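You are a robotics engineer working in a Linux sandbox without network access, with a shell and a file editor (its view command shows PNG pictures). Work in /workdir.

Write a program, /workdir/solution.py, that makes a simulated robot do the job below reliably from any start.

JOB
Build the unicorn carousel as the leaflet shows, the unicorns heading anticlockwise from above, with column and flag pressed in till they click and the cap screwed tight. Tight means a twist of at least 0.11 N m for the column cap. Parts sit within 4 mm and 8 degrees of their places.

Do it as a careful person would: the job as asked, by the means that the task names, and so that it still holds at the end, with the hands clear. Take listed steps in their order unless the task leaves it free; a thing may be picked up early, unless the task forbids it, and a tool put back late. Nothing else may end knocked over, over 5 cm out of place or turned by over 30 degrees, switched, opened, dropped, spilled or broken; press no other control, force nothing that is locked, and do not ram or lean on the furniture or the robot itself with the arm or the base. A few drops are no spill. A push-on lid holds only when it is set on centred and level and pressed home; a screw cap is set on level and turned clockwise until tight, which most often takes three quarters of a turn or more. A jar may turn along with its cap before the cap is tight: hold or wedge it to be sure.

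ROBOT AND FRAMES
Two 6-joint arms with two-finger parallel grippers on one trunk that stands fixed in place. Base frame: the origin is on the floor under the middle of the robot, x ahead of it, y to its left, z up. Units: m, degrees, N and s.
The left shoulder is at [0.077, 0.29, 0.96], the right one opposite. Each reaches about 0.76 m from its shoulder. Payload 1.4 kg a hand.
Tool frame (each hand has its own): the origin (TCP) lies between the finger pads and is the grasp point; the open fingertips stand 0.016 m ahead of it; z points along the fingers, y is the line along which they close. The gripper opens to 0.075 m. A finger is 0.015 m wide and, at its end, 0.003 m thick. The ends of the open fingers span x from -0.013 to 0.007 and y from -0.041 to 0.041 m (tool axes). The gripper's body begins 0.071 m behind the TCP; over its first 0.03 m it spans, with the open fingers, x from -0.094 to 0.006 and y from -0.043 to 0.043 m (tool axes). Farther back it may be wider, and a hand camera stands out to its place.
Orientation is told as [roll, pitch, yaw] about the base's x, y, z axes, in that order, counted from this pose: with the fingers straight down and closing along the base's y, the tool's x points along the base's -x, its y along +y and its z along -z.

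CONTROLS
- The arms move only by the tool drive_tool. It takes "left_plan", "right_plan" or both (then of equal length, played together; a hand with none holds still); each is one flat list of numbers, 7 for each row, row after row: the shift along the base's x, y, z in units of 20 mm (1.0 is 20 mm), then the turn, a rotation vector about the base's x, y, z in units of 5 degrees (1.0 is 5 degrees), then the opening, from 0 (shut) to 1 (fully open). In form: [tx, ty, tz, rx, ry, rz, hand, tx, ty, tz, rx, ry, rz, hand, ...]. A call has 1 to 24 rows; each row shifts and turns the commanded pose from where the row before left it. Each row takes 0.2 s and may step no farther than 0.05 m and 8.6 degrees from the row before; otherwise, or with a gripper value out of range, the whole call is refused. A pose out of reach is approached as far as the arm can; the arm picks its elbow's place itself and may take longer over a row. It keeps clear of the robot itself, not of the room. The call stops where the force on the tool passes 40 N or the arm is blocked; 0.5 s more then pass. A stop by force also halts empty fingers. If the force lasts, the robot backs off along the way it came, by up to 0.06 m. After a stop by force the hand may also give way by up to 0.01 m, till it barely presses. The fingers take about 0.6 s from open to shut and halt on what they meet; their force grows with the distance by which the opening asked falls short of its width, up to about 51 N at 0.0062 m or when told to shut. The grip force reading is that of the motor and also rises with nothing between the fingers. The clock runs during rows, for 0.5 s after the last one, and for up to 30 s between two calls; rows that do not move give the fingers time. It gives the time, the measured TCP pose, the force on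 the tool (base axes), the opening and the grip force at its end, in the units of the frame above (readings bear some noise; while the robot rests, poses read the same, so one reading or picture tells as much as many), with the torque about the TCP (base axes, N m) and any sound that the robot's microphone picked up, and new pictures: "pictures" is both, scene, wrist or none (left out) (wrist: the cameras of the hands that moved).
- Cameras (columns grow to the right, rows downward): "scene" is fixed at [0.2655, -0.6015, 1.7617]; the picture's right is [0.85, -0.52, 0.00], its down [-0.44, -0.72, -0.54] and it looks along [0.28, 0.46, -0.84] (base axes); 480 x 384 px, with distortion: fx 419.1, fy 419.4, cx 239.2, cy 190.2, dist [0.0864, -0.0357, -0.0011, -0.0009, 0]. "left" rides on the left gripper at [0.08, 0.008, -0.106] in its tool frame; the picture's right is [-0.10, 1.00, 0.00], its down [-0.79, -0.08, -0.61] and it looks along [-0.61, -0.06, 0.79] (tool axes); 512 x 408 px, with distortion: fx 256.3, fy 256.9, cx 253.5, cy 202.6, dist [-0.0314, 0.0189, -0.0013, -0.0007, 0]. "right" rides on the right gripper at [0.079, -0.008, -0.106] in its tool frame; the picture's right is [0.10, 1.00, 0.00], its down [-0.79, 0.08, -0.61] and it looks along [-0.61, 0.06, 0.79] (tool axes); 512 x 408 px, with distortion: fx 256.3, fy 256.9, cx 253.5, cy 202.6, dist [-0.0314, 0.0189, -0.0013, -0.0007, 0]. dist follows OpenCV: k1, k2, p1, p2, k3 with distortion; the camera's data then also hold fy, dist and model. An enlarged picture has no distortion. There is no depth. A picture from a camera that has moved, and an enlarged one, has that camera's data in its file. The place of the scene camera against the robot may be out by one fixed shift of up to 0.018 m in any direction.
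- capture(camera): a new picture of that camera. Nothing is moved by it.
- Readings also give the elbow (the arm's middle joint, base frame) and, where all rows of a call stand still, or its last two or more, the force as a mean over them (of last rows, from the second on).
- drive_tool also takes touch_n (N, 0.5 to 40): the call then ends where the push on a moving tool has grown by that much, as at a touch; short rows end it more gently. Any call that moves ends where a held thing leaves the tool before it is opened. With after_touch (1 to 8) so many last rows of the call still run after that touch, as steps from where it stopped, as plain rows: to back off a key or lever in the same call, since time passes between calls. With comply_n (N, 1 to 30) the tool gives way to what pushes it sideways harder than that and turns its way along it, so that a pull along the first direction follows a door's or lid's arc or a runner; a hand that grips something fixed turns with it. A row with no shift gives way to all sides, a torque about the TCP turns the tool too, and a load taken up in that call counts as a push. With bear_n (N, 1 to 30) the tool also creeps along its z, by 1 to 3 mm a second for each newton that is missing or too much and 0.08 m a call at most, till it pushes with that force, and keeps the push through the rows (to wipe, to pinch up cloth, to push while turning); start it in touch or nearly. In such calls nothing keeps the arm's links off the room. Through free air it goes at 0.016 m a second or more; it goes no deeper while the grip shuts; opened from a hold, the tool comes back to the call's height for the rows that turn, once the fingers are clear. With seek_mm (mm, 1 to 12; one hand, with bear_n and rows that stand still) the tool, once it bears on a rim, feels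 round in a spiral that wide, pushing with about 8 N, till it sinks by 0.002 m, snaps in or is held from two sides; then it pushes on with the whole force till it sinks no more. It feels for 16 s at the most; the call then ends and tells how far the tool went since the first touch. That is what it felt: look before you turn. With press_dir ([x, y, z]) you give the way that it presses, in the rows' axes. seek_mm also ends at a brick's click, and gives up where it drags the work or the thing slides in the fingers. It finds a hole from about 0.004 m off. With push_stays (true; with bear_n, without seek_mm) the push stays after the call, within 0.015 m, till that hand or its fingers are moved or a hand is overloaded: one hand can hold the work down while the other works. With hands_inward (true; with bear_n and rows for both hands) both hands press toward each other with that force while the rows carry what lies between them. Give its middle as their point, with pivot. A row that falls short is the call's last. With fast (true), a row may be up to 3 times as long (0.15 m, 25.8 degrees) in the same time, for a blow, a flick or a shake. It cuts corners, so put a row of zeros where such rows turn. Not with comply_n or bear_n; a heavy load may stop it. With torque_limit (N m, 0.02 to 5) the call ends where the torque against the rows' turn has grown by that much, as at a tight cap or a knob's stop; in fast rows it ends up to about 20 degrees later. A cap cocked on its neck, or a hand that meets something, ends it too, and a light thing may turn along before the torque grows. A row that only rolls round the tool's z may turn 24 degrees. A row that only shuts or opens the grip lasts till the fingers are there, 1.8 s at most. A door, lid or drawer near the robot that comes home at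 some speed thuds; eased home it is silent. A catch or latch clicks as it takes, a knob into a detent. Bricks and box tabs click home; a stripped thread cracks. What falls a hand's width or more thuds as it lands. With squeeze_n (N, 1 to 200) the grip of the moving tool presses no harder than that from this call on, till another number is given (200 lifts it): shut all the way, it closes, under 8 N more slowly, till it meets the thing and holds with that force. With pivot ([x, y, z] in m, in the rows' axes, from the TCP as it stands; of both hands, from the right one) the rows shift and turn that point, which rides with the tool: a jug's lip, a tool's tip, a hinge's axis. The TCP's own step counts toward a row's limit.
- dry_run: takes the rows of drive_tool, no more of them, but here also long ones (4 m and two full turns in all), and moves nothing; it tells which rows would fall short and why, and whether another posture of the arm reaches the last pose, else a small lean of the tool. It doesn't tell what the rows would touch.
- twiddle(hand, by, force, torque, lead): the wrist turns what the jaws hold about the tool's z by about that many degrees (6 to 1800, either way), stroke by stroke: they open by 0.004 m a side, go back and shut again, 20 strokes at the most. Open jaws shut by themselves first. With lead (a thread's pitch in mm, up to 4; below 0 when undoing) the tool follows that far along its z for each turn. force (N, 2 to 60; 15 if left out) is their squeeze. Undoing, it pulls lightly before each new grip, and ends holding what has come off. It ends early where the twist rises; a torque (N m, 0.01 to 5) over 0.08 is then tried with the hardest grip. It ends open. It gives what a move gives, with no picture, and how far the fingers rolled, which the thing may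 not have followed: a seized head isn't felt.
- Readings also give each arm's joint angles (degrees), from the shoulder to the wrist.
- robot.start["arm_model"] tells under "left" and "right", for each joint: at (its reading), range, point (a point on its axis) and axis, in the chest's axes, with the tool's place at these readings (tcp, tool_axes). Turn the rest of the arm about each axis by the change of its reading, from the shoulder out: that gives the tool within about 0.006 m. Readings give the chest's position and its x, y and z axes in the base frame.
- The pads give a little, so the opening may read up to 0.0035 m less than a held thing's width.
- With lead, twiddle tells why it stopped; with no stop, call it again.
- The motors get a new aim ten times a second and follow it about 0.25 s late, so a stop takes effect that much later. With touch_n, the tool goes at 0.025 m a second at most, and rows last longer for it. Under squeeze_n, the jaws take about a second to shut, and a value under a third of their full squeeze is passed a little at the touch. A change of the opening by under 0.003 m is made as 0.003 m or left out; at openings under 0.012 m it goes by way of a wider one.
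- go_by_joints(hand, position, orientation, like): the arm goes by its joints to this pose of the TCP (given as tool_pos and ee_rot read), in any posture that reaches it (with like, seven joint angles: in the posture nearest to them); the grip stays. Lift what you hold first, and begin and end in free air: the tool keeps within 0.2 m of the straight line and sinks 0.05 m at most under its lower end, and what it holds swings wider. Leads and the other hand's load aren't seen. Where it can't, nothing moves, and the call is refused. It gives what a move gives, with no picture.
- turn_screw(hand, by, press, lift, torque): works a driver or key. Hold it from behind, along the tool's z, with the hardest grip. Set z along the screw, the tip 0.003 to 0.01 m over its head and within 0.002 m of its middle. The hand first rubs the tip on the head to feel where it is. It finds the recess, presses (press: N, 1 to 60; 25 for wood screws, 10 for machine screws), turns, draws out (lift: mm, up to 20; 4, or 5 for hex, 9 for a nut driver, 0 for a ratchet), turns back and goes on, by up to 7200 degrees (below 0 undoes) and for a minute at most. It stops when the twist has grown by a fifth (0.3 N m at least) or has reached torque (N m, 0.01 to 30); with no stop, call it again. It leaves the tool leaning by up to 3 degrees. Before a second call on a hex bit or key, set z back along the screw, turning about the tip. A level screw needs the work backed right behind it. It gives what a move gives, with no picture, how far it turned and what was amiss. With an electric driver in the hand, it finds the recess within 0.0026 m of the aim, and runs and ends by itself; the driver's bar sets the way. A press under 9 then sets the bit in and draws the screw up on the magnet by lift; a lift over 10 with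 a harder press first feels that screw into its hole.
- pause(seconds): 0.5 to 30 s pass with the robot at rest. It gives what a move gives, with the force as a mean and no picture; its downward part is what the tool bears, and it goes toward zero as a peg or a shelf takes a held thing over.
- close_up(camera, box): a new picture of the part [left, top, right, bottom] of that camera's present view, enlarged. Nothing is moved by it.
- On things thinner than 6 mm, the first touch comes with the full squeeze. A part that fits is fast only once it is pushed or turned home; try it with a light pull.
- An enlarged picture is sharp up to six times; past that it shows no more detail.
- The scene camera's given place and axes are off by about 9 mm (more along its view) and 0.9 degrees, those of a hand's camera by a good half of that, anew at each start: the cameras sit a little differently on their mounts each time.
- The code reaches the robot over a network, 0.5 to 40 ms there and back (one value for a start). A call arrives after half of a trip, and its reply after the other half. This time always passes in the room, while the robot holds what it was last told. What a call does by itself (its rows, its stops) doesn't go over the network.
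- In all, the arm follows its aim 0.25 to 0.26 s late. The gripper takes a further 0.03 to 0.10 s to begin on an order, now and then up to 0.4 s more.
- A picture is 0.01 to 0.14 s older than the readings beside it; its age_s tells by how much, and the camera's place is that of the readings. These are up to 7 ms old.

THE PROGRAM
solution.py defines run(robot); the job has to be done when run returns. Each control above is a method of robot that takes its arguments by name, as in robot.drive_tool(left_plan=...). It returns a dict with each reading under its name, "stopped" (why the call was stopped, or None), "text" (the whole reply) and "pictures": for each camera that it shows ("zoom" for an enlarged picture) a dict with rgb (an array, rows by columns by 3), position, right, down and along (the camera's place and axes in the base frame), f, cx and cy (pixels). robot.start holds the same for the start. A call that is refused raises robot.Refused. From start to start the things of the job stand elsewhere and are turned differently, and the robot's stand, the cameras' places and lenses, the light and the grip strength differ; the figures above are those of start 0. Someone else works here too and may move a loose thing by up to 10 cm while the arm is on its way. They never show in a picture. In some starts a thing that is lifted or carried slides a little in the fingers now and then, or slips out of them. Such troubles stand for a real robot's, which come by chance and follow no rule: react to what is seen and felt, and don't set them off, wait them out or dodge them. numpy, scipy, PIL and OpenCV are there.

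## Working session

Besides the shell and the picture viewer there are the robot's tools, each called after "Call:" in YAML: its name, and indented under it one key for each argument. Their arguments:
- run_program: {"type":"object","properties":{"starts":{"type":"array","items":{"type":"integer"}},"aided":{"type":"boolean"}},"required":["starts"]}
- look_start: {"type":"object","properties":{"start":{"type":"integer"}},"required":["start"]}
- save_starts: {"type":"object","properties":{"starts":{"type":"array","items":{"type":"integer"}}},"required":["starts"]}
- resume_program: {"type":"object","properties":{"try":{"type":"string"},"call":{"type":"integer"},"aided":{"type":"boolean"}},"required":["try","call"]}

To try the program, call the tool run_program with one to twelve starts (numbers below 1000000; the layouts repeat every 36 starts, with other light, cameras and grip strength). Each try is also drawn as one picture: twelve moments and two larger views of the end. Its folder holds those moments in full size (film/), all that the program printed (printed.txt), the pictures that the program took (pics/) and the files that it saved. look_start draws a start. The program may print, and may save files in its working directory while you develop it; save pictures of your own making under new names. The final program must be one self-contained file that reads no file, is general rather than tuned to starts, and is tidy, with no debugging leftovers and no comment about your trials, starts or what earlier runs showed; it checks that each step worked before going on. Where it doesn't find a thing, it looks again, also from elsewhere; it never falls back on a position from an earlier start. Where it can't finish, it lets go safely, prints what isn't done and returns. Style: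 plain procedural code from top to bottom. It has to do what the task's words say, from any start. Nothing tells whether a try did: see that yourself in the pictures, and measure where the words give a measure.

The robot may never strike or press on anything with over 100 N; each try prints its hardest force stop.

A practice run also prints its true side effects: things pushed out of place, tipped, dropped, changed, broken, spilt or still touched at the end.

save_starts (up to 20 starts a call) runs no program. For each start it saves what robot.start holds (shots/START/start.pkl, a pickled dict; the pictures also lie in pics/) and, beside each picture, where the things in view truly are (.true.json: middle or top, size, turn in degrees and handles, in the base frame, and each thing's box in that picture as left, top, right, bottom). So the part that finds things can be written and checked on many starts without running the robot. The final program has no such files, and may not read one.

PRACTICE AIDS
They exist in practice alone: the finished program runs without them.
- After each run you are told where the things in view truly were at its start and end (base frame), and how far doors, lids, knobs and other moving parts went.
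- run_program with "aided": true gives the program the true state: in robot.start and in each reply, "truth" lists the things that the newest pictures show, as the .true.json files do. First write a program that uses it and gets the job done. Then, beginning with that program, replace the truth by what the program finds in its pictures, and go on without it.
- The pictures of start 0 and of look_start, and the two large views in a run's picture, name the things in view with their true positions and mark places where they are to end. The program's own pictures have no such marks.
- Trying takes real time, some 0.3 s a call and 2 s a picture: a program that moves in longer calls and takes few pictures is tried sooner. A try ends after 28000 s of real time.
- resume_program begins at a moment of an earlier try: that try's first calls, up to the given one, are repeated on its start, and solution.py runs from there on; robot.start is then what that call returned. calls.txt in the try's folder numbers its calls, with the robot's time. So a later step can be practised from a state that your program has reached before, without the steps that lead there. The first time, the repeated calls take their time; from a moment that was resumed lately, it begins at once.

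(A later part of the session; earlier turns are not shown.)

```bash
cd /workdir; cat src/80_handling.py
```

```text
# ------------------------------------------------------------------------------- handling parts

ROUGH = gauge_for(1.2, 2)


def approach(arm, tool, opening, squeeze):
    """Bring the open hand to a short way from a pose among things, and give that place."""
    ready = way_out(arm, tool, opening, WORLD["things"])
    if ready is None:
        raise Trouble(f"no room for the {arm['side']} hand")
    set_jaws(arm, opening, squeeze_n=squeeze)
    travel(arm, solve_joints(arm["root"], ready))
    return ready


def draw_back(arm, obstacles):
    away = way_out(arm, tool_now(arm), arm["opening"], obstacles)
    glide(arm, shift(z=0.03) @ tool_now(arm) if away is None else away)


def grip(thing, plan):
    """Go to a part, check in a picture that it is still there, and grip it."""
    arm, before = plan["arm"], thing["pose"]
    park(other(arm))
    ready = approach(arm, before @ plan["hold"], plan["opening"], HOLDS[thing["kind"]][3])
    picture = snap(arm, middle_of(thing), thing["shape"]["radius"] + 0.02)
    looked([picture], arm, thing, "grip", 0)  #D
    share = refit(thing, [picture], 5 * MM, (2.5, 3))
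    colours = colour_share([picture], thing)
    lay_down(thing, [picture])
    say("take", thing["kind"], arm["side"], f"share {share:.2f} colours {colours:.2f}", md(difference(thing["pose"], before)))  #D
    if share < 0.45 or share + colours < 0.82:
        thing.update(pose=before, sure=False)
        raise Trouble(f"the {thing['kind']} is not where it was")
    tool = thing["pose"] @ plan["hold"]
    change = difference(tool, before @ plan["hold"])
    if norm(change[:3]) > 15 * MM or norm(change[3:]) > 15 * DEG:
        raise Trouble(f"the {thing['kind']} has to be taken in another way")
    ready = shift(*change[:3]) @ ready
    if abs(carry(inv(ready), tool_now(arm)[:3, 3])[1]) > 1.5 * MM:
        glide(arm, ready)
    glide(arm, tool)
    settle(arm, tool, np.zeros(3), ROUGH, 2)
    set_jaws(arm, 0)
    for least in (10.7, 10.5, 10.2, 9.8) if thing["kind"] in UNICORNS else ():
        if arm["width"] > least * MM:                     # squashed foam would not go on its pole
            break
        say("  squashed", mm(arm["width"]))  #D
        set_jaws(arm, plan["opening"])
        set_jaws(arm, 0)
    say("  width", mm(arm["width"]), WORLD["reply"][arm["side"] + "_gripper_force"], md(difference(tool_now(arm), tool)))  #D
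    arm.update(held=thing, lost=False, grip=inv(plan["hold"]), taken=(thing["pose"], plan["hold"]))
    check_grip(arm)
    return arm


def take(thing, plan):
    """Grip a part and lift it; if it lies under the deck's rim, it is drawn out first."""
    arm, deck = grip(thing, plan), things_of("deck")[0]
    tool = thing["pose"] @ plan["hold"]
    spheres = moved_balls(thing["pose"], thing["shape"]["balls"])
    ways = (spheres[:, :3] - deck["pose"][:3, 3]) * [1, 1, 0]
    depths = (0.08 + spheres[:, 3] - norm(ways, axis=1)) * (spheres[:, 2] < deck["pose"][2, 3])
    if deck["placed"] and depths.max() > 0:
        tool = shift(*unit(ways[depths.argmax()]) * depths.max() + MM * UP) @ tool
        say("drawn out", mm(depths.max()))  #D
        glide(arm, tool)
    glide(arm, shift(z=LIFT) @ tool)
    check_grip(arm)


def holds_well(arm):
    width = HOLDS[arm["held"]["kind"]][0]
    return not arm["lost"] and 0.7 * width - 1.5 < arm["width"] / MM < width + 2


def check_grip(arm):
    if not holds_well(arm):
        raise Trouble(f"the hand is not holding the {arm['held']['kind']} properly")


def let_go(arm, thing):
    """Open the hand and draw it back from a thing."""
    width = max(HOLDS[thing["kind"]][0] * MM, arm["width"])
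    arm["held"], thing["squash"] = None, np.eye(4)
    openings = np.minimum(width + np.array([14, 10, 6]) * MM, JAW)
    free = gaps(moved_balls(tool_now(arm), hand_balls(openings)), all_but(thing))
    set_jaws(arm, openings[np.argmax(np.minimum(free, 2.5 * MM))])
    draw_back(arm, WORLD["things"])


def set_down(arm, target):
    """Lay the held part on the table."""
    thing, tool = arm["held"], target @ inv(arm["grip"])
    travel(arm, solve_joints(arm["root"], shift(z=LIFT) @ tool))
    check_grip(arm)
    glide(arm, shift(z=-2 * MM) @ tool, learn=False)
    thing["pose"] = target
    let_go(arm, thing)


def shove(thing):
    """Push or rake a part that cannot be gripped where it lies."""
    arm, start, end, sink = plan_shove(thing)
    park(other(arm))
    approach(arm, start, 0.0, 10)
    glide(arm, start)
    settle(arm, start, 14 * MM * UP, ROUGH, 2)
    follow(arm, line(arm, shift(z=-sink) @ start, end), 0.005, False)
    thing["pose"] = shift(*0.6 * (end - start)[:2, 3]) @ thing["pose"]
    draw_back(arm, all_but(thing))
    set_jaws(arm, 0.04)


def rearrange(thing, goal):
    """Set a part down in one of the goal's poses; if it cannot be taken, give it a push."""
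    plan = plan_transfer(thing, goal) or plan_transfer(thing, goal)
    if plan:
        take(thing, plan)
        set_down(plan["arm"], plan["target"])
    elif thing["kind"] in ("pole", *UNICORNS) and lean(thing["pose"]) < 45 * DEG:
        raise Trouble(f"the {thing['kind']} cannot be taken from its board")
    else:
        shove(thing)


def stand_up(unicorn):
    """Take a unicorn that lies on its side by its chest and tail, and set it on its feet."""
    kind, places = unicorn["kind"], free_places(unicorn, 4000)
    unicorn["kind"] = "fallen unicorn"
    try:
        plan = fetch(unicorn, anywhere(places[lean(places) < DEG]))
        set_down(plan["arm"], plan["target"])
    except Trouble:
        free_hands()
        raise
    finally:
        unicorn["kind"] = kind


def fetch(thing, goal):
    """Take a part so that it can go to its goal; if need be, lay it down better first."""
    for _ in range(5):
        plan = plan_transfer(thing, goal) or plan_transfer(thing, goal)
        if plan:
            take(thing, plan)
            return plan
        if thing["kind"] in UNICORNS and lean(thing["pose"]) > 45 * DEG:
            stand_up(thing)
        else:
            rearrange(thing, stopover(thing, goal))
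        locate(thing)
    raise Trouble(f"the {thing['kind']} cannot be taken")


def carousel():
    """The base and all that has been put on it, each after its carrier."""
    return things_of("base") + WORLD["built"]


def attach(thing, job):
    yaw = bearing((inv(job["carrier"]["pose"] @ job["seat"]) @ thing["pose"])[:3, 0])
    thing.update(carrier=job["carrier"], placed=True, sure=True, lean=np.eye(4),
                 seat=job["seat"] @ turn(Z, yaw * (job["kind"] != "pole")))
    WORLD["built"].append(thing)
    ride(carousel()[:-1])


def ride(fitted=()):
    """Put the models of the carousel's parts on their seats, except those that were just fitted."""
    for thing in carousel()[1:]:
        if not any(thing is one for one in fitted):
            thing["pose"] = thing["carrier"]["pose"] @ thing["seat"] @ thing["lean"]


def spin_model(angle):
    deck = things_of("deck")[0]
    deck.update(seat=deck["seat"] @ turn(Z, angle), pose=deck["pose"] @ turn(Z, angle))
    ride([deck])


def find_poles(pictures, span):
    """Find how far the deck has spun, up to span degrees, and how each pole leans in its hole.

    A pole is taken to stand as before unless the pictures clearly say otherwise.
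    """
    deck = things_of("deck")[0]
    spins = np.arange(-span, span + 1)
    tilts = lattice(*[np.linspace(-5, 5, 17) * DEG] * 2)
    tilts = tilts[norm(tilts, axis=1) < 5.1 * DEG]
    leans = shift(z=6 * MM) @ turn(X, tilts[:, 0]) @ turn(Y, tilts[:, 1]) @ shift(z=-6 * MM)
    totals, poles = -1.5 * np.minimum(abs(spins), 3), []
    for hole in np.array(HOLES) * MM:
        foot = deck["pose"] @ shift(*hole)
        moves = shift(*(carry(deck["pose"] @ turn(Z, spins * DEG), np.r_[hole, 0]) - foot[:3, 3]).T)
        standing_in = [one for one in riders(deck, "pole") if norm(one["seat"][:2, 3] - hole) < MM]
        for picture in pictures if not standing_in else ():
            totals += rod_scores(picture, {"shape": SHAPES["hole"], "pose": foot}, moves)
        for pole in standing_in:
            options = np.r_[leans, pole["lean"][None]]
            motions = moves[:, None] @ deck["pose"] @ pole["seat"] @ options @ inv(pole["pose"])
            scores = sum(stem_scores(picture, one, motions) for picture in pictures
                         for one in [pole] + riders(pole, *STRAWS))
            change = norm(difference(options, pole["lean"])[:, 3:], axis=1) / DEG
            scores -= 1.5 * change + 8 * np.minimum(2 * change, 1)
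            totals += scores.max(1)
            poles.append((pole, options[scores.argmax(1)]))
    for pole, best in poles:
        pole["lean"] = best[totals.argmax()]
    if abs(spins[totals.argmax()]) > 1.5: say("  spin found", spins[totals.argmax()], np.round(np.sort(totals)[[-1, -2, -5, 0]]))  #D
    spin_model(spins[totals.argmax()] * DEG)


def stem_scores(picture, thing, motions):
    """How many mm of a standing pole or straw show after each motion, less those that do not.

    Where something may hide it, nothing counts against it.
    """
    (*_, half, radius), eye = thing["shape"]["solids"][0], picture["pose"][:3, 3]
    distance = norm((thing["pose"][:3, 3] - eye)[:2])
    veils = [one for one in carousel()[3:] if one is not thing and one is not thing["carrier"]
             and norm((one["pose"][:3, 3] - eye)[:2]) < distance + 0.015]
    free = np.pad(uncovered(picture, veils + picture["loads"], False), SLIDE)
    colour = np.pad(np.float32(coloured(picture, thing["shape"]["paint"][-1][0], 0.1)), SLIDE)
    ends = carry((motions @ thing["pose"]).reshape(-1, 4, 4), np.outer([0, 2 * half], UP))
    spots, scales = pixels(picture, ends) + SLIDE, picture["f"] / norm(ends - eye, axis=2)
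    way = spots[:, 1] - spots[:, 0]
    normals = unit(way) @ [[0, 1], [-1, 0]]
    parts = (np.arange(int(half / 0.0012)) + 0.5) / int(half / 0.0012)

    def along(image, side):
        first, last = (spots + side * radius * scales[..., None] * normals[:, None]).swapaxes(0, 1)
        lines = first[:, None] + parts[:, None] * (last - first)[:, None]
        return sample(image, lines.reshape(len(motions), -1, 2)).reshape(lines.shape[:2])

    edges = cv2.dilate(edge_maps(picture)[directions(normals.mean(0))], np.ones((3, 3)))
    gains = ((along(colour, -0.35) + along(colour, 0.35))
             * (0.5 + along(edges, -1) + along(edges, 1)) / 4 - 0.4)
    gains = np.where(along(free, 0), gains, gains.clip(0)).mean(1)
    return (gains * norm(way, axis=1) / scales.mean(1) / MM).reshape(motions.shape[:-2])


def rod_scores(picture, thing, motions):
    """How much of a round thing's outline, filled with its colour, shows after each motion."""
    local, _, normals = (drawn if thing["shape"]["paint"] else projected)(picture, thing)
    maps, poses = edge_maps(picture), motions @ thing["pose"]

    def indices(points):
        spots = np.round(pixels(picture, carry(poses, points))).astype(int) + SLIDE
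        x, y = np.moveaxis(spots.clip(0, np.array(maps.shape[:0:-1]) - 1), -1, 0)
        return y, x

    edges = maps[(directions(normals), *indices(local))]
    if not thing["shape"]["paint"]:
        return edges.sum(-1)
    colour = np.pad(coloured(picture, thing["shape"]["paint"][-1][0], 0.1)
                    * uncovered(picture, picture["loads"] * thing["placed"], False), SLIDE)
    return np.sum((0.25 + edges) * colour[indices(local * UP)], -1)


def riders(carrier, *kinds):
    return [one for one in WORLD["built"] if one["carrier"] is carrier and one["kind"] in kinds]


def scene_for(thing, point):
    """The middle and radius of what has to be seen while a part's mouth is at a point."""
    base = carousel()[0]["pose"]
    if thing["kind"] == "canopy":
        return carry(base, 0.11 * UP), 0.14
    if things_of("canopy")[0]["placed"]:
        return carry(base, 0.195 * UP), 0.075
    return point + 0.35 * (carry(base, 0.04 * UP) - point), 0.1


def both_views(arm, thing, point):
    return [snap(one, *scene_for(thing, point)) for one in (arm, other(arm))]


def watch(arm, thing, point, sweep):
    """Bring the other hand's camera to where it sees a point from another side than this one's.

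    The canopy hides its place, so it is watched from low down, with all of the carousel.
    """
    watcher, (centre, radius) = other(arm), scene_for(thing, point)
    obstacles = sum([arm_things(arm, joints) for joints in [*sweep, None]], WORLD["things"])
    around = np.vstack([carry(one["pose"], one["shape"]["corners"])
                        for one in carousel() + [thing]])
    around = RANDOM.choice(around[norm(around - centre, axis=1) < max(radius, 0.09)], 40)
    if thing["kind"] == "canopy":
        point, elevation, aims = centre, 0.2, [(0.09, (0.25, 0.45), (0, 30))] * 2
    else:
        elevation, aims = 0.5, [(size, (0.17, 0.38), (10, 65)) for size in (0.04, 0.07)]
    postures = np.vstack([viewpoints(watcher, point, *one, obstacles) for one in aims])
    blinds = [] if thing["kind"] == "canopy" else all_but(thing)
    heights = (0.002, -0.02, -0.05) if thing["kind"] in STRAWS + UNICORNS else (0.002,)
    rings = point + np.vstack([circle(0.008, height, 8) for height in heights])
    mouth = sightlines(watcher, postures, rings, blinds)[0].mean(1)
    rest = sightlines(watcher, postures, around, [])[0].mean(1)
    ways = carry(tool_pose(watcher["root"], postures), watcher["mount"][:3, 3]) - point
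    own = carry(tool_now(arm), arm["mount"][:3, 3]) - point
    across = abs(np.sin(bearing(ways) - bearing(own)))
    costs = (-3 * mouth - 4 * rest - 2.5 * across + 3 * norm(ways, axis=1)
             + 1.5 * abs(unit(ways)[:, 2] - elevation) + 0.1 * effort(watcher, postures))
    i = go_to_one(watcher, postures, costs)
    say("watch", f"seen {mouth[i]:.2f} {rest[i]:.2f} across {across[i]:.2f}", mm(ways[i]))  #D


def carousel_beliefs(parts, home, doubt, spin=0.02):
    """That the base is within doubt mm of its home and that the other parts are on their seats."""
    beliefs = [near(parts[0], (doubt, doubt, 1.5), (0.3, 0.3, 0.1), home)]
    for part in parts[1:]:
        looseness = (((0.3, 0.3, 0.6), (1.2, 1.2, spin)) if part["kind"] == "deck"
                     else LOOSENESS.get(part["kind"], (0.25, 0.5)))
        beliefs.append(near(part, *looseness, part["seat"] @ part["lean"], part["carrier"]))
    return beliefs


def find_axle(pictures):
    """Fit the parts on the carousel's axis and give them.

    The last picture finds them. Then the first one's camera is taken to be right, so that all
    comes out in its arm's own frame. If no outlines fit, their colours have to be in place.
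    """
    axle = [one for one in carousel() if one["kind"] in ANCHORS]
    base, camera, home = axle[0], pictures[-1]["pose"], axle[0]["home"]
    base["pose"] = home
    ride()
    best = (0.5, [one["pose"] for one in axle + pictures], home)
    for attempt, doubt in enumerate((8, 0, 12, 0, 16, 20, 24)):
        jitter = RANDOM.normal(0, attempt > 1, 6) * np.r_[[2 * MM] * 3, DEG, DEG, 0]
< truncated lines 331-367 >
...oints"])):
        find_in_hand(arm, pictures)
    if span and thing["kind"] == "pole":
        was = thing["pose"]  #D
        refit(thing, pictures, 2 * MM, (2, 2))
        say("  ends", md(difference(thing["pose"], was)))  #D
    arm["grip"] = inv(tool_now(arm)) @ thing["pose"]
    if not span and norm(difference(carousel()[0]["home"], home)[:3]) > 7 * MM:
        raise Trouble("the carousel has been pushed")


def find_in_hand(arm, pictures):
    """Find the held part anew; it may have slid or swung between the pads.

    The farther off a new place is, the better it has to fit. White tells nothing in the shade.
    """
    thing, pads = arm["held"], tool_now(arm) @ shift(z=8 * MM)
    before, count = thing["pose"], sum(thing["points"]) + 10
    tint = 0.5 * (thing["shape"]["paint"][-1][0] != "white")

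    def rated():
        jump = difference(*[pose @ shift(*thing["shape"]["middle"])
                            for pose in (thing["pose"], before)])
        doubt = min(0.02 * norm(jump[:3]) / MM + 0.005 * norm(jump[3:5]) / DEG, 0.15)
        worth = np.sum((thing["match"] - 0.35) * thing["points"]) / count - doubt
        return worth + tint * colour_share(pictures, thing), share_of([thing]), thing["pose"]

    found = [rated()]
    x, z, swing = lattice(*[np.arange(-18, 19, 1.5)] * 2, np.arange(-24, 25, 3)).T
    motions = pads @ shift(x * MM, 0, z * MM) @ turn(Y, swing * DEG) @ inv(pads)
    scores = sum(np.log(2 + rod_scores(picture, thing, motions)) for picture in pictures)
    likely = np.argmax(scores - 0.008 * norm([x, z, swing], axis=0))
    for guesses, doubt in ((motions[[likely]], 2), (motions[(x == 0) & (z == 0)][::2], 12),
                           (np.eye(4)[None], 3)):
        if refine(thing, pictures, guesses @ before, doubt * MM, (6, 6)) > 0.5:
            found.append(rated())
    _, share, thing["pose"] = max(found, key=lambda option: option[0])
    say("in hand", *[f"{one[0]:.2f}/{one[1]:.2f}" for one in found], md(difference(thing["pose"], before)))  #D
    if share < 0.3:
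        raise Trouble(f"the {thing['kind']} is not to be seen in the hand")


def pink_on(pictures, poses, heights, count):
    """Votes for rings of points round the column at these poses: 1 for pink and -1 for not."""
    local, votes = np.vstack([circle(22.1, z, count) for z in heights]) * MM, 0
    for picture in pictures:
        shown = np.float32((2 * coloured(picture, "pink", 0.1) - 1) * uncovered(picture, [], False))
        sights = unit(carry(inv(poses), picture["pose"][:3, 3])[:, None] - local)
        facing = np.sum(sights * unit(local * [1, 1, 0]), -1) > 0.15
        votes += facing * sample(np.pad(shown, 1), pixels(picture, carry(poses, local)) + 1)
    return votes.reshape(len(poses), len(heights), count)


def find_stripes(arm, pictures):
    """Slide, swing and turn the held column's model till its stripes lie on those that show.

    While the deck does not hide their lower ends, they also tell its height.
    """
    column, pads = arm["held"], tool_now(arm) @ shift(z=8 * MM)
    before, squash, found = column["pose"], column["squash"], []
    way, swings, rises = unit(np.cross(pads[:3, 1], before[:3, 2])), np.r_[-24:25:2], np.r_[-10:11]
    clear = carry(inv(things_of("deck")[0]["pose"]), before[:3, 3])[2] > 36 * MM

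    def adopt(pose):
        column["pose"], arm["grip"] = pose, inv(tool_now(arm)) @ pose
        column["squash"] = squash_in(arm)

    for slide in np.linspace(-10, 10, 9) * MM:
        poses = shift(*way * slide) @ pads @ turn(Y, swings * DEG) @ inv(pads) @ before
        rings = pink_on(pictures, poses @ squash, range(10, 100, 12), 72)
        waves = np.fft.ifft(rings.sum(1))[:, STRIPES]
        best = np.argmax(abs(waves) * (1 - 0.003 * abs(swings)))
        yaw = turn(Z, np.angle(waves[best]) / STRIPES)
        votes = pink_on(pictures, poses[[best]] @ squash @ yaw, range(-5, 119), STRIPES)[0].sum(1)
        rise = rises[np.argmax(np.convolve(votes, np.ones(104), "valid") - 0.4 * abs(rises))]
        adopt(poses[best] @ shift(z=clear * rise * MM) @ yaw)
        share = refine(column, pictures, [column["pose"]], 0, (2, 2))
        found.append((share - 5 * abs(slide), column["pose"]))
    adopt(max(found, key=lambda option: option[0])[1])
    say("  stripes", *[f"{one[0]:.2f}" for one in found], md(difference(column["pose"], before)))  #D


def study(pictures, thing, spread, span):
    cameras = [near(picture, 2, 0.4) for picture in pictures[1:]]
    group = find_axle(pictures)
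    if thing and thing["kind"] == "column" and holder_of(thing):
        find_stripes(holder_of(thing), pictures)
    base, decks = group[0], group[1:2]
    poles = []
    if decks and not (thing and things_of("canopy")[0]["placed"]):
        find_poles(pictures, span)
        poles = riders(decks[0], "pole")
        straws = [one for pole in poles for one in riders(pole, *STRAWS)]
        group = group + poles + straws
    searches, beliefs = [(group, 0)], carousel_beliefs(group, base["home"], 1, 3) + cameras
    if thing:
        was = thing["pose"]  #D
        searches.append(([thing], 2.5 * spread[0] * MM))
        beliefs.append(near(thing, *spread))
    fit(pictures, searches, beliefs)
    for deck in decks:
        spin = bearing((inv(base["pose"] @ deck["seat"]) @ deck["pose"])[:3, 0])
        deck["seat"] = deck["seat"] @ turn(Z, spin)
    for pole in poles:
        axis = (inv(pole["carrier"]["pose"] @ pole["seat"]) @ pole["pose"])[:3, 2]
        pole["lean"] = standing(6 * MM * UP, axis, (1, 0, 0)) @ shift(z=-6 * MM)
    ride(group)
    if thing: say("look", thing["kind"], thing["match"], thing["points"], md(difference(thing["pose"], was)))  #D
    if poles: say("  poles", *[f"{share_of([p]):.2f}{dg(difference(p['lean'], np.eye(4))[3:5]).round(1)}" for p in poles])  #D


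def target_for(job, thing, height):
    """Where a held part has to be at this height in its carrier's frame.

    Round parts keep their yaw. A leaning pole is met at its top and then stood upright.
    """
    carrier, way = job["carrier"], FITS[job["kind"]]
    place = job["seat"] @ shift(z=(height + way.mouth - way.seated) * MM)
    pose = carrier["pose"] @ inv(carrier["lean"]) @ place
    if height > way.meets - 10:
        pose[:3, 3] = (carrier["pose"] @ place)[:3, 3]
    yaw = 0.0 if "unicorn" in job["kind"] else bearing((inv(pose) @ thing["pose"])[:3, 0])
    return pose @ turn(Z, yaw) @ shift(z=-way.mouth * MM)


def mouth_of(thing, pose=None):
    return carry(thing["pose"] if pose is None else pose, FITS[thing["kind"]].mouth * MM * UP)


def bring(arm, job):
    """Carry the held part to above its place, and the other hand to where it can watch."""
    thing, goal = arm["held"], goal_for(job)
    park(other(arm))
    options = ways_on(arm, goal)
    if not options:
        raise Trouble(f"the {job['kind']} cannot be put on with this grip")
    tool = goal["poses"][options[0][1]] @ inv(arm["grip"])
    sweep = upward(arm, tool[None], np.linspace(goal["rise"], 0, 3))[0]
    travel(arm, sweep[0])
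    check_grip(arm)
    watch(arm, thing, mouth_of(thing, target_for(job, thing, FITS[job["kind"]].meets)), sweep)


def aim(arm, job, aside=(0, 0)):
    """Bring the held part's mouth to just above its carrier's, or to a place aside from that.

    Its last way down is to be made by the shoulder alone, whose arc is allowed for. Gives how far
    from the carrier's axis that arc will pass, as far as the pictures tell.
    """
    thing, way = arm["held"], FITS[job["kind"]]
    for attempt in range(6):
        target, point = target_for(job, thing, way.meets - 1), mouth_of(thing, arm["grip"])
        joints = solve_joints(arm["root"], shift(*aside) @ target @ inv(arm["grip"]))
        if np.isnan(joints).any():
            raise Trouble(f"the place of the {job['kind']} is out of reach")
        frames = link_frames(arm["root"], joints)
        arc = jacobian(frames, carry(frames[6], point))[:3, 1]
        gauge = gauge_for((0.62, 0.62, 1.3), (1, 1, 3 if job["kind"] in UNICORNS else 20),
                          arc[:2] / arc[2])
        joints[1] += 3.5 * MM / arc[2]
        goal = tool_pose(arm["root"], joints)
        error = difference(goal @ shift(*point), tool_now(arm) @ shift(*point))
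        say("aim", attempt, md(error))  #D
        if attempt == 5 or attempt and abs(gauge @ error).max() < 1.2 + 0.15 * attempt:
            return aside - error[:2] + error[2] * arc[:2] / arc[2]
        if norm(error[:3]) > 6 * MM:
            glide(arm, shift(z=2 * MM) @ goal)
        settle(arm, goal, point, gauge, 5)
        say("  settled", md(difference(goal @ shift(*point), tool_now(arm) @ shift(*point))))  #D
        look(arm, mouth_of(thing, target))


def offset_of(job, thing, height):
    """Where a part's mouth is, in mm, from where it ought to be at a height."""
    target = target_for(job, thing, height)
    return (mouth_of(thing) - mouth_of(thing, target)) @ target[:3, :3] / MM


def is_engaged(job, thing):
    offset = offset_of(job, thing, FITS[job["kind"]].meets)
    return offset[2] < -2.6 and norm(offset[:2]) < 4.2


def peek(arm, job):
    """Hold a unicorn to one side for a look, since it hides its pole from the hand's camera."""
    thing, way = arm["held"], FITS[job["kind"]]
    above = target_for(job, thing, way.released) @ shift(z=(way.meets + 14 - way.released) * MM)
    for aside in (0.03, 0.022):
        tool = above @ shift(y=-aside) @ inv(arm["grip"])
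        joints = solve_joints(arm["root"], tool)
        if leeway(joints) > 0 and room(arm, joints[None], arm_things(other(arm)))[0] > -0.005:
            glide(arm, tool)
            return look(arm, mouth_of(thing), (2, 3))


def engage(arm, job):
    """Get the held part started on its carrier. If it stops on the chamfer, it is steered in.

    After a miss, the next aim allows for how the part drifted on its way down.
    """
    thing, meets, drift = arm["held"], FITS[job["kind"]].meets, np.zeros(2)
    for _ in range(6):
        if job["kind"] in UNICORNS:
            peek(arm, job)
        aimed = aim(arm, job, -drift)
        for depth in (4, 6, 7):
            (plunge if depth < 7 else lower)(arm, job, meets - depth)
            look(arm, mouth_of(thing), (1, 2))
            offset = offset_of(job, thing, meets)
            if depth < 7:
                landed = (mouth_of(thing) - mouth_of(thing, target_for(job, thing, meets - 1)))[:2]
            say("engage", offset, *(["aimed", radial(arm, aimed), "landed", radial(arm, landed)] if depth < 7 else []))  #D
            if is_engaged(job, thing):
                return
            if norm(offset[:2]) > 2.2 or (depth > 4 and offset[2] > -0.8):
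                break
        drift += 0.6 * (np.clip(landed - aimed, -1.5 * MM, 1.5 * MM) - drift)
        glide(arm, shift(z=(7 - offset[2]) * MM) @ tool_now(arm))
        look(arm, mouth_of(thing), (2, 3))
    raise Trouble(f"the {job['kind']} does not go on")


def height_of(job, thing):
    """How high a part is in its carrier's frame, in mm."""
    return carry(inv(job["carrier"]["pose"]), thing["pose"][:3, 3])[2] / MM


def plunge(arm, job, height):
    """Lower the held part to a height in its carrier's mouth with the shoulder alone."""
    thing, way = arm["held"], np.array([0, 1, 0, 0, 0, 0])
    for _ in range(3):
        joints, reach = posture(arm), norm((thing["pose"][:3, 3] - arm["root"][:3, 3])[:2])
        angle = (height_of(job, thing) - height) * MM / reach
        rows = [command_for(arm, joints + way * angle * part, way)
                for part in (0, 0.3, 0.55, 0.8, 1)]
        drive(arm, np.where(way, rows, arm["command"]))
        say("plunge", f"{height_of(job, arm['held']) - FITS[job['kind']].meets:.1f}", dg(posture(arm) - joints), arm["wrench"])  #D
        if height_of(job, thing) < FITS[job["kind"]].meets + 1.2:
            return
        learn_lag(arm, way)


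def lower(arm, job, height, force=0.0):
    """Slide the held part down to a height on its carrier, leaning on it with a force."""
    thing = arm["held"]
    target = target_for(job, thing, height)
    start, end = tool_now(arm), target @ inv(arm["grip"])
    step = difference(end, start)
    count = int(norm(step[:3]) / (5 * MM)) + 3
    path = solve_joints(arm["root"], np.array([nudged(start, step * part)
                                               for part in np.linspace(0, 1, count + 1)]))
    if leeway(path).min() < -3.5 * DEG:
        raise Trouble("the way down is out of reach")
    rows = [command_for(arm, joints, way) for joints, way in zip(path[1:], ways_along(path))]
    give = give_for(arm, path[-1], mouth_of(thing, arm["grip"]), -target[:3, 2])
    drive(arm, [row + give * min(0.3 * k, force, 1) for k, row in enumerate(rows)]
          + [rows[-1] + give * force])
    say("lower", force, f"{height_of(job, thing) - height:.1f}", md(difference(thing["pose"], target)), arm["wrench"])  #D


def thread(arm, job):
    """Draw a straw or a unicorn a little way down its pole, so that the pole stands upright.

    It is to slide the rest of the way by itself; pushed, it would bind and tip the deck.
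    """
    thing, way = arm["held"], FITS[job["kind"]]
    for height in [way.meets - 11] * (job["kind"] in UNICORNS) + [way.released]:
        lower(arm, job, height)
        look(arm, mouth_of(thing), (1, 2))
        say("thread", offset_of(job, thing, height))  #D
        if not is_engaged(job, thing):
            raise Trouble(f"the {job['kind']} has missed its pole")
    for _ in range(2):
        offset = offset_of(job, thing, way.released)
        if norm(offset[:2]) < 1.3 or offset[2] > 8:
            break
        settle(arm, target_for(job, thing, way.released + offset[2]) @ inv(arm["grip"]),
               mouth_of(thing, arm["grip"]), gauge_for((0.7, 0.7, 4), 1.5), 2)
        look(arm, mouth_of(thing), (1, 2))
        say("thread", offset_of(job, thing, way.released))  #D


def press(arm, point, force):
    """Press down with a point of the tool for a moment. A stop of the arm only ends that."""
    rest, give = arm["command"], give_for(arm, posture(arm), point, -force * UP)
    try:
        drive(arm, [rest + give * part for part in (0.2, 0.5, 0.8, 1, 1, 1, 1, 0.7, 0.4, 0.15, 0)])
    except Stopped:
        pass
    say("press", force, dg(give), WORLD["clicked"], arm["wrench"])  #D


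def seat(arm, job):
    """Push the held part home; the column and the flag have to click."""
    thing, way, clicks = arm["held"], FITS[job["kind"]], job["kind"] in CLICKING
    for force in way.forces:
        lower(arm, job, way.released, 1.5 if clicks else force)
        if clicks and not WORLD["clicked"]:
            press(arm, mouth_of(thing, arm["grip"]), force - 1.5)
        look(arm, mouth_of(thing), (2, 3))
        offset = offset_of(job, thing, way.released)
        say("seat", force, offset)  #D
        if WORLD["clicked"] if clicks else offset[2] < 2.5:
            return
    raise Trouble(f"the {job['kind']} does not go home")
```

```bash
cd /workdir; cat src/90_steps.py src/99_run.py; ./lg 072_start54 'axle|poles|spin found|settled' 170 | tail -60
```

```text
# ------------------------------------------------------------------------------------ the steps

def job_for(kind, carrier, hole=(0, 0), yaw=0.0):
    return {"kind": kind, "carrier": carrier,
            "seat": shift(*np.r_[hole, FITS[kind].seated] * MM) @ turn(Z, yaw)}


def offer(kind):
    """A loose part of this kind and, for each arm, grasps of it with their costs.

    Grasps that it takes a stopover to get are among them, at a price.
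    """
    loose = [thing for thing in things_of(kind) if not thing["placed"]]
    thing = min(loose, key=lambda thing: norm(middle_of(thing) - middle_of(carousel()[0])))
    holds, costs = [rows[:400] for rows in fitting_grasps(kind)]
    takes = [ways_to_take(arm, thing) for arm in WORLD["arms"]]
    return thing, [(arm, np.r_[own, holds], np.r_[own_costs, costs + 6])
                   for arm, (own, _, own_costs) in zip(WORLD["arms"], takes)]


def choose(jobs):
    """The job that is best done next, the part for it and the spin that the deck needs first."""
    if "pole" not in (jobs[0]["kind"], jobs[0]["carrier"]["kind"]):
        return jobs[0], things_of(jobs[0]["kind"])[0], 0
    offers = {kind: offer(kind) for kind in sorted({job["kind"] for job in jobs})}
    best = (np.inf, 0, jobs[0])
    for spin in sorted(np.arange(-170, 181, 17.0) * DEG, key=abs):
        price = 1.5 * (spin != 0) + abs(spin) / (150 * DEG)
        if price + 1 > best[0]:
            break
        spin_model(spin)
        for job in jobs:
            thing, ways = offers[job["kind"]]
            for arm, holds, costs in ways:
                found = ways_to_put(arm, job["kind"], holds, costs, goal_for(job), all_but(thing))
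                for *_, cost in found[2:3]:               # a rare way might not be found again
                    best = min(best, (cost + price, spin, job), key=lambda option: option[0])
        spin_model(-spin)
    say("choose", best[2]["kind"], f"{best[0]:.1f}", dg(best[1]))  #D
    return best[2], offers[best[2]["kind"]][0], best[1]


def put(job, thing):
    """Take a part, unless a hand has it already, set it on its carrier and let it go."""
    arm = holder_of(thing) or fetch(thing, goal_for(job))["arm"]
    thing["on its way"] = True
    bring(arm, job)
    say(arm["side"], dg(posture(arm)))  #D
    has_poles = any(pole["placed"] for pole in things_of("pole"))
    look(arm, mouth_of(thing), (3, 3), 21 if has_poles else 45)
    if is_missing(job["carrier"]):
        raise Trouble(f"the pole for the {job['kind']} is not to be seen")
    if job["kind"] == "canopy":
        aim(arm, job)
    else:
        engage(arm, job)
        (thread if job["carrier"]["kind"] == "pole" else seat)(arm, job)
    let_go(arm, thing)
    return arm


def is_missing(carrier):
    """Whether this is a pole that the last pictures should have shown, but did not."""
    return carrier["kind"] == "pole" and sum(carrier["points"]) > 50 and share_of([carrier]) < 0.35


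def holder_of(thing):
    return next((arm for arm in WORLD["arms"] if arm["held"] is thing), None)


def find_on_carrier(job, thing, pictures):
    """Look for a part that was let go at its seat, then higher up; tells whether it is there."""
    way, scores = FITS[job["kind"]], []
    looked(pictures, pictures[0]["arm"], thing, "on", job)  #D
    poses = [target_for(job, thing, height) for height in np.arange(way.seated, way.clear + 2, 2)]
    for thing["pose"] in poses:
        scores.append(colour_share(pictures, thing))
    for thing["pose"] in (poses[0], poses[np.argmax(scores)], poses[-1]):
        study(pictures, thing, (2, 4), 9)
        share, colours = share_of([thing]), colour_share(pictures, thing)
        say("ON", f"share {share:.2f} colours {colours:.2f} of {max(scores):.2f}", md(difference(thing["pose"], poses[0])))  #D
        if share > 0.4 and colours > max(0.2, 0.6 * max(scores)) and share + colours > 0.85:
            thing["sure"] = True
            return True
    return find_tipped(job, thing, pictures)


def find_tipped(job, thing, pictures):
    """Look for a part that hangs askew on its carrier's top; tells whether it is there."""
    way = FITS[job["kind"]]
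    thing["pose"] = target_for(job, thing, way.meets - 3)
    for tilt in (10, 10, 5, 3):
        guesses = tipped(thing["pose"], way.mouth * MM * UP, tilt, 12)
        share = refine(thing, pictures, guesses, 4 * MM, (3, 5))
    colours, offset = colour_share(pictures, thing), offset_of(job, thing, way.meets)
    say("TIPPED", f"share {share:.2f} colours {colours:.2f}", offset, dg(lean(thing["pose"])))  #D
    thing["sure"] = share > 0.55 and colours > 0.4 and norm(offset / [1, 1, 2]) < 9
    return thing["sure"]


def is_home(job, thing):
    """Whether a part that was found on its carrier sits as it should."""
    offset = offset_of(job, thing, FITS[job["kind"]].seated)
    spin = difference(thing["pose"], target_for(job, thing, FITS[job["kind"]].seated))[5]
    return (norm(offset[:2]) < 3.5 and abs(offset[2]) < 2.8 and abs(spin) < 5.5 * DEG
            and (job["kind"] not in CLICKING or WORLD["clicked"]))


def correct(job, thing):
    """Grip a part that is stuck on its carrier, or sits askew, and help it home."""
    way, height = FITS[job["kind"]], height_of(job, thing)
    plan = plan_transfer(thing, {"poses": target_for(job, thing, min(height, way.released))[None],
                                 "costs": np.zeros(1), "rise": 0.01})
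    if plan is None:
        raise Trouble(f"the {job['kind']} is stuck out of reach")
    arm = grip(thing, plan)
    watch(arm, thing, mouth_of(thing), [])
    askew = lean(thing["pose"], job["carrier"]["pose"][:3, 2]) > 6 * DEG
    anew = height > way.meets - (12 if askew else 2)
    if anew:
        glide(arm, shift(z=max(way.meets + 5 - height, 5) * MM) @ tool_now(arm))
        look(arm, mouth_of(thing), (3, 3), 9)
        (aim if job["kind"] == "canopy" else engage)(arm, job)
    if way.forces:
        seat(arm, job)
    elif job["kind"] != "canopy" or not anew:
        lower(arm, job, max(way.seated + 1, min(height - 10, way.released)))
    let_go(arm, thing)
    return arm


def view_carousel(thing=None):
    """Pictures from two sides of the carousel, which may have been moved, taken by a free hand.

    A thing that may be sitting on it is taken to hide what is behind, if its colours show.
    """
    base, centre = carousel()[0], carry(carousel()[0]["pose"], 0.08 * UP)
    arm = min(WORLD["arms"], key=lambda arm: bool(arm["held"]) + norm(arm["stand"][:3, 3] - centre))
    park(other(arm))
    points = (carry(thing["pose"], thing["shape"]["corners"][::3]) if thing
              else centre + circle(0.06, 0, 8))
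    postures = viewpoints(arm, centre, 0.13, (0.3, 0.48), (20, 50))
    pictures = [snap(arm, centre, 0.15)
                for _ in tour(arm, postures, points, all_but(thing), 2, 0.42)]
    if thing:
        thing["sure"] = colour_share(pictures, thing) > 0.5
    try:
        study(pictures, None, None, 45)
    except Trouble:
        home = base["home"]
        base["home"] = carousel_move(pictures) @ home
        try:
            study(pictures, None, None, 45)
        except Trouble:
            base["pose"] = base["home"] = home
            ride()
            raise
    return pictures


def carousel_move(pictures):
    """The shift over the table that lays the carousel's widest part best on its colours."""
    mark = [one for one in carousel() if one["kind"] in ("base", "deck", "canopy")][-1]
    moves = shift(*lattice(*[np.arange(-0.12, 0.121, 0.004)] * 2).T)
    for one in carousel():
        one["sure"] = False
    scores = support(pictures, evidence(pictures, mark), mark["shape"], moves @ mark["pose"]).sum(1)
    for one in carousel():
        one["sure"] = True
    say("carousel moved", mm(moves[scores.argmax()][:3, 3]))  #D
    return moves[scores.argmax()]


def free_hands(job=None):
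    """After a mishap, draw both hands back. A part that is still held well is lifted clear.

    One that is already on its carrier is let go instead: it might jam and lift that, too.
    """
    for arm in sorted(WORLD["arms"], key=lambda arm: -tool_now(arm)[2, 3]):
        thing = arm["held"]
        if thing and holds_well(arm) and job and not is_engaged(job, thing):
            near_by = norm(offset_of(job, thing, FITS[job["kind"]].seated)[:2]) < 25
            rise = (FITS[job["kind"]].clear + 14 - height_of(job, thing)) * MM if near_by else 0
            glide(arm, shift(z=max(rise, 0.01)) @ tool_now(arm))
        elif thing:
            let_go(arm, thing)
        elif room(arm, posture(arm)[None])[0] < 0.02:
            set_jaws(arm, max(arm["opening"], arm["width"] + 0.012))
            draw_back(arm, WORLD["things"])


def lay_aside(arm):
    """Set the held part down in a free place, or else where it was taken from."""
    thing, (place, hold) = arm["held"], arm["taken"]
    places = free_places(thing)
    options = ways_on(arm, anywhere(places))
    if options:
        place = places[options[0][1]]
    else:
        arm["grip"], place = inv(hold), shift(z=3 * MM) @ place
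    park(other(arm))
    set_down(arm, place)
    thing["on its way"] = False


def replace_pole(pole):
    """Put back a pole that has come out of its hole, and the straw that was on it."""
    parts = [pole] + riders(pole, *STRAWS)
    WORLD["built"] = [one for one in WORLD["built"] if not any(one is part for part in parts)]
    for part in parts:
        part.update({"placed": False, "sure": False, "on its way": False, "lean": np.eye(4),
                     "pose": shift(*middle_of(part)[:2], TABLE)})
    for part in parts:
        locate(part)
        install([{key: part[key] for key in ("kind", "carrier", "seat")}])


def recover(job, thing, regrip):
    """Find out where things are after a mishap; tells whether the part is on its carrier."""
    free_hands(job)
    if holder_of(thing) and regrip:
        lay_aside(holder_of(thing))
    last, released = thing["pose"], thing.get("on its way") and not holder_of(thing)
    if released:
        thing.update(pose=target_for(job, thing, FITS[job["kind"]].seated), sure=False)
    pictures = view_carousel(thing if released else None)
    fallen = is_missing(job["carrier"]) and colour_share(pictures, job["carrier"]) < 0.3
    if released:
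        if not fallen and find_on_carrier(job, thing, pictures):
            return True
        thing["pose"] = shift(z=TABLE + 0.02 - carry(last, thing["shape"]["middle"])[2]) @ last
    if holder_of(thing) and fallen:
        lay_aside(holder_of(thing))
    if not holder_of(thing):
        locate(thing)
        thing["on its way"] = False
    if fallen:
        say("POLE LOST")  #D
        replace_pole(job["carrier"])
    return False


def install(jobs):
    """Put on a part for each of these jobs and check it; after a mishap, try again."""
    while jobs:
        job, thing, spin = choose(jobs)
        way = FITS[job["kind"]]
        say("PUT", job["kind"], f"real {_tm.time() - _DBG['t0']:.0f}", "MB", __import__("resource").getrusage(0).ru_maxrss // 1024)  #D
        on_carrier, mishap = False, None
        WORLD["clicked"] &= job["kind"] not in CLICKING
        for attempt in range(9):
            try:
                if mishap:
                    on_carrier, mishap = recover(job, thing, attempt % 3 != 1), None
                    if on_carrier and is_home(job, thing):
                        break
                    spin = 0 if on_carrier or holder_of(thing) else choose([job])[2]
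                if spin:
                    spin_deck(spin)
                arm = (correct if on_carrier else put)(job, thing)
                thing["pose"] = target_for(job, thing, way.seated)
                pictures = both_views(arm, thing, middle_of(thing))
                if find_on_carrier(job, thing, pictures) and is_home(job, thing):
                    break
                raise Trouble(f"the {job['kind']} is not in its place")
            except Trouble as trouble:
                mishap = trouble
                say("MISHAP", trouble)  #D
        else:
            raise mishap
        attach(thing, job)
        jobs = [one for one in jobs if one is not job]
        if _DBG.get("save"): save_world(f"w{len(WORLD['built']):02d}")  #D


def make_room():
    """Move the parts that could not be taken beside the finished carousel farther off."""
    base = carousel()[0]["pose"]
    for thing in things_of(*STRAWS, "canopy", "cap", "crown", "flag"):
        finished = new_thing("carousel", base)
        cost = min(ways_to_take(arm, thing)[2].min(initial=np.inf) for arm in WORLD["arms"])
        WORLD["things"] = all_but(finished)
        say("room", thing["kind"], f"{cost:.1f}")  #D
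        if cost > 4.5 and norm(middle_of(thing) - base[:3, 3]) < 0.25:
            places = free_places(thing)
            places = places[norm(places[:, :2, 3] - base[:2, 3], axis=1) > 0.24]
            try:
                plan = fetch(thing, anywhere(places))
                set_down(plan["arm"], plan["target"])
            except Trouble as trouble:
                say("MISHAP", trouble)  #D
                free_hands()
            locate(thing)


def tighten():
    for attempt in range(4):
        try:
            if attempt:
                free_hands()
                view_carousel()
            return screw_cap(attempt)
        except Trouble as trouble:
            mishap = trouble
            say("MISHAP", trouble)  #D
    raise mishap


def stand_poles():
    deck = things_of("deck")[0]
    install([job_for("pole", deck, hole, 90 * DEG * (k + 1)) for k, hole in enumerate(HOLES)])


def thread_on_poles(*kinds):
    """One part on each pole, the kinds by turns, so that like ones stand opposite."""
    poles = sorted(things_of("pole"), key=lambda pole: bearing(pole["seat"][:3, 3]))
    install([job_for(kinds[k % 2], pole) for k, pole in enumerate(poles)])


def put_on(kind, carrier):
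    install([job_for(kind, things_of(carrier)[0])])
STEPS = [("finding the parts", take_stock),
         ("making room", make_room),
         ("the bearing disc", put_on, "disc", "base"),
         ("the deck", put_on, "deck", "base"),
         ("the column", put_on, "column", "deck"),
         ("the poles", stand_poles),
         ("the straws", thread_on_poles, *STRAWS),
         ("the unicorns", thread_on_poles, *UNICORNS),
         ("the canopy", put_on, "canopy", "column"),
         ("the cap", put_on, "cap", "column"),
         ("screwing the cap tight", tighten),
         ("checking the unicorns' headings", check_headings),
         ("the crown", put_on, "crown", "column"),
         ("the flag", put_on, "flag", "cap"),
         ("checking the headings again", check_headings)]


def leave():
    """Lay down what is still held and draw the arms back."""
    for arm in WORLD["arms"]:
        try:
            if arm["held"] and holds_well(arm):
                lay_aside(arm)
            free_hands()
            park(arm)
        except Trouble as trouble:
            print(f"The {arm['side']} arm stays where it is: {trouble}.")


def run(robot):
    arms = [new_arm("left", 1, robot.start), new_arm("right", -1, robot.start)]
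    WORLD.update(robot=robot, arms=arms)
    take_readings(robot.start)
    first = resumed(robot)  #D
    for number, (_, step, *arguments) in enumerate(STEPS):
        if number < first: continue  #D
        try:
            step(*arguments)
            if _DBG.get("save"): save_world(f"s{number + 1:02d}")  #D
        except (Trouble, robot.Refused) as trouble:
            left = ", ".join(name for name, *_ in STEPS[number:])
            print(f"Stopped, because {trouble}. Not done: {left}.")
            break
    else:
        print("The carousel is built.")
    leave()
    if _DBG.get("save"): save_world("end")  #D
[530|1188] PUT long straw real 802 MB 718
[530|1188] plan long straw right 0.4
[536|1210] gap -2.2
[536|1210] take long straw right share 0.83 colours 0.94 [-0.9 -0.5 -0. ][ 0.31  0.12 -0.  ]
[540|1220]   width 10.8 6.1 [-0.6 -0.8 -0.1][-0.13  0.32  0.  ]
[544|1234] watch seen 0.92 1.00 across 1.00 [-182.3  210.   121.4]
[544|1234] right [37.12 11.97 98.53 42.5  -0.83 -0.75]
[546|1234] look long straw [0.83 0.65] [54 31] [-3.6 -3.   1.5][ 0.06  0.4  -0.03]
[546|1234] aim 0 [ -1.8   1.9 -14.1][ 0.07 -1.15  0.01]
[552|1244] look long straw [0.8 0.9] [50 29] [ 0.4  0.4 -0.4][-0.25  0.38  0.  ]
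[552|1244] aim 1 [-1.8  1.5 -0.5][-0.28 -0.47  0.  ]
[555|1247] look long straw [0.88 0.77] [49 30] [ 0.3  0.2 -0.2][-0.1   0.29  0.  ]
[555|1247] aim 2 [-0.6  0.4 -0.8][-0.21 -0.79  0.01]
[556|1250] plunge -2.7 [ 0.    0.88  0.05 -0.04 -0.03 -0.39] [-2.7  -2.3   0.3   0.03 -0.01 -0.05]
[558|1250] look long straw [0.86 0.83] [50 29] [ 0.  -0.1 -0.1][-0.35 -0.31  0.01]
[558|1250] engage [ 0.09 -0.15 -2.87] aimed [ 0.1 -0.7] landed [-0.1  0.2]
[559|1253] lower 0.0 1.2 [ 0.9 -0.5  1.2][-0.03  0.04  0.01] [ 2.3   2.4   1.4  -0.04  0.02  0.02]
[561|1253] look long straw [0.8  0.96] [45 27] [ 0.1 -0.3  0.1][-0.14 -0.01  0.  ]
[561|1253] thread [-0.82  1.4   1.3 ]
[565|1258] look long straw [0.82 0.96] [49 27] [0. 0. 0.][-0.29 -0.2   0.  ]
[565|1258] thread [-0.52  0.17  0.74]
[569|1262] look long straw [0.79 0.88] [19 50] [ 1.4 -0.   0.3][-0.04 -0.04 -0.07]
[569|1262] ON share 0.75 colours 0.92 of 0.75 [ 1.4 -0.   0.3][-0.04 -0.04 -0.07]
[569|1262] saved w09
[569|1262] choose short straw 6.3 0.0
[569|1262] PUT short straw real 879 MB 718
[569|1262] MISHAP the short straw cannot be taken or pushed
[580|1298] recognise short straw share 0.85 colours 0.45 [ 197.2 -110.3  748.4] lean 0.7 moved 1.8
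[580|1298] gap -1.4
[580|1298] choose short straw 6.4 0.0
[580|1298] MISHAP the short straw cannot be taken or pushed
[590|1331] recognise short straw share 0.83 colours 0.63 [ 197.8 -111.1  749.4] lean 0.6 moved 1.2
[590|1331] gap -0.3
[590|1331] choose short straw 6.4 0.0
[590|1331] MISHAP the short straw cannot be taken or pushed
[598|1354] recognise short straw share 0.82 colours 0.49 [ 198.3 -110.9  747.6] lean 0.1 moved 2.2
[598|1354] gap -2.1
[598|1354] choose short straw 6.4 0.0
[598|1354] MISHAP the short straw cannot be taken or pushed
[606|1380] recognise short straw share 0.85 colours 0.90 [ 198.3 -108.9  747.7] lean 0.5 moved 2.8
[606|1380] gap -2.0
[606|1380] choose short straw 6.4 0.0
[606|1380] MISHAP the short straw cannot be taken or pushed
[616|1415] recognise short straw share 0.84 colours 0.60 [ 198.7 -109.6  748.3] lean 0.4 moved 1.4
[616|1415] gap -1.4
[616|1415] choose short straw 6.4 0.0
[616|1415] MISHAP the short straw cannot be taken or pushed
[626|1449] recognise short straw share 0.85 colours 0.56 [ 199.1 -109.7  748.4] lean 0.1 moved 1.4
[626|1449] gap -1.3
[626|1449] choose short straw 6.4 0.0
[626|1449] MISHAP the short straw cannot be taken or pushed
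[636|1478] recognise short straw share 0.82 colours 0.82 [ 197.9 -110.6  748.4] lean 0.6 moved 1.8
[636|1478] gap -1.3
[636|1478] choose short straw 6.4 0.0
[636|1478] MISHAP the short straw cannot be taken or pushed
[646|1508] recognise short straw share 0.82 colours 0.83 [ 199.6 -110.3  749.1] lean 0.6 moved 2.0
[646|1508] gap -0.7
[646|1508] choose short straw 6.4 0.0
[646|1508] MISHAP the short straw cannot be taken or pushed
[647|1521] saved end
```

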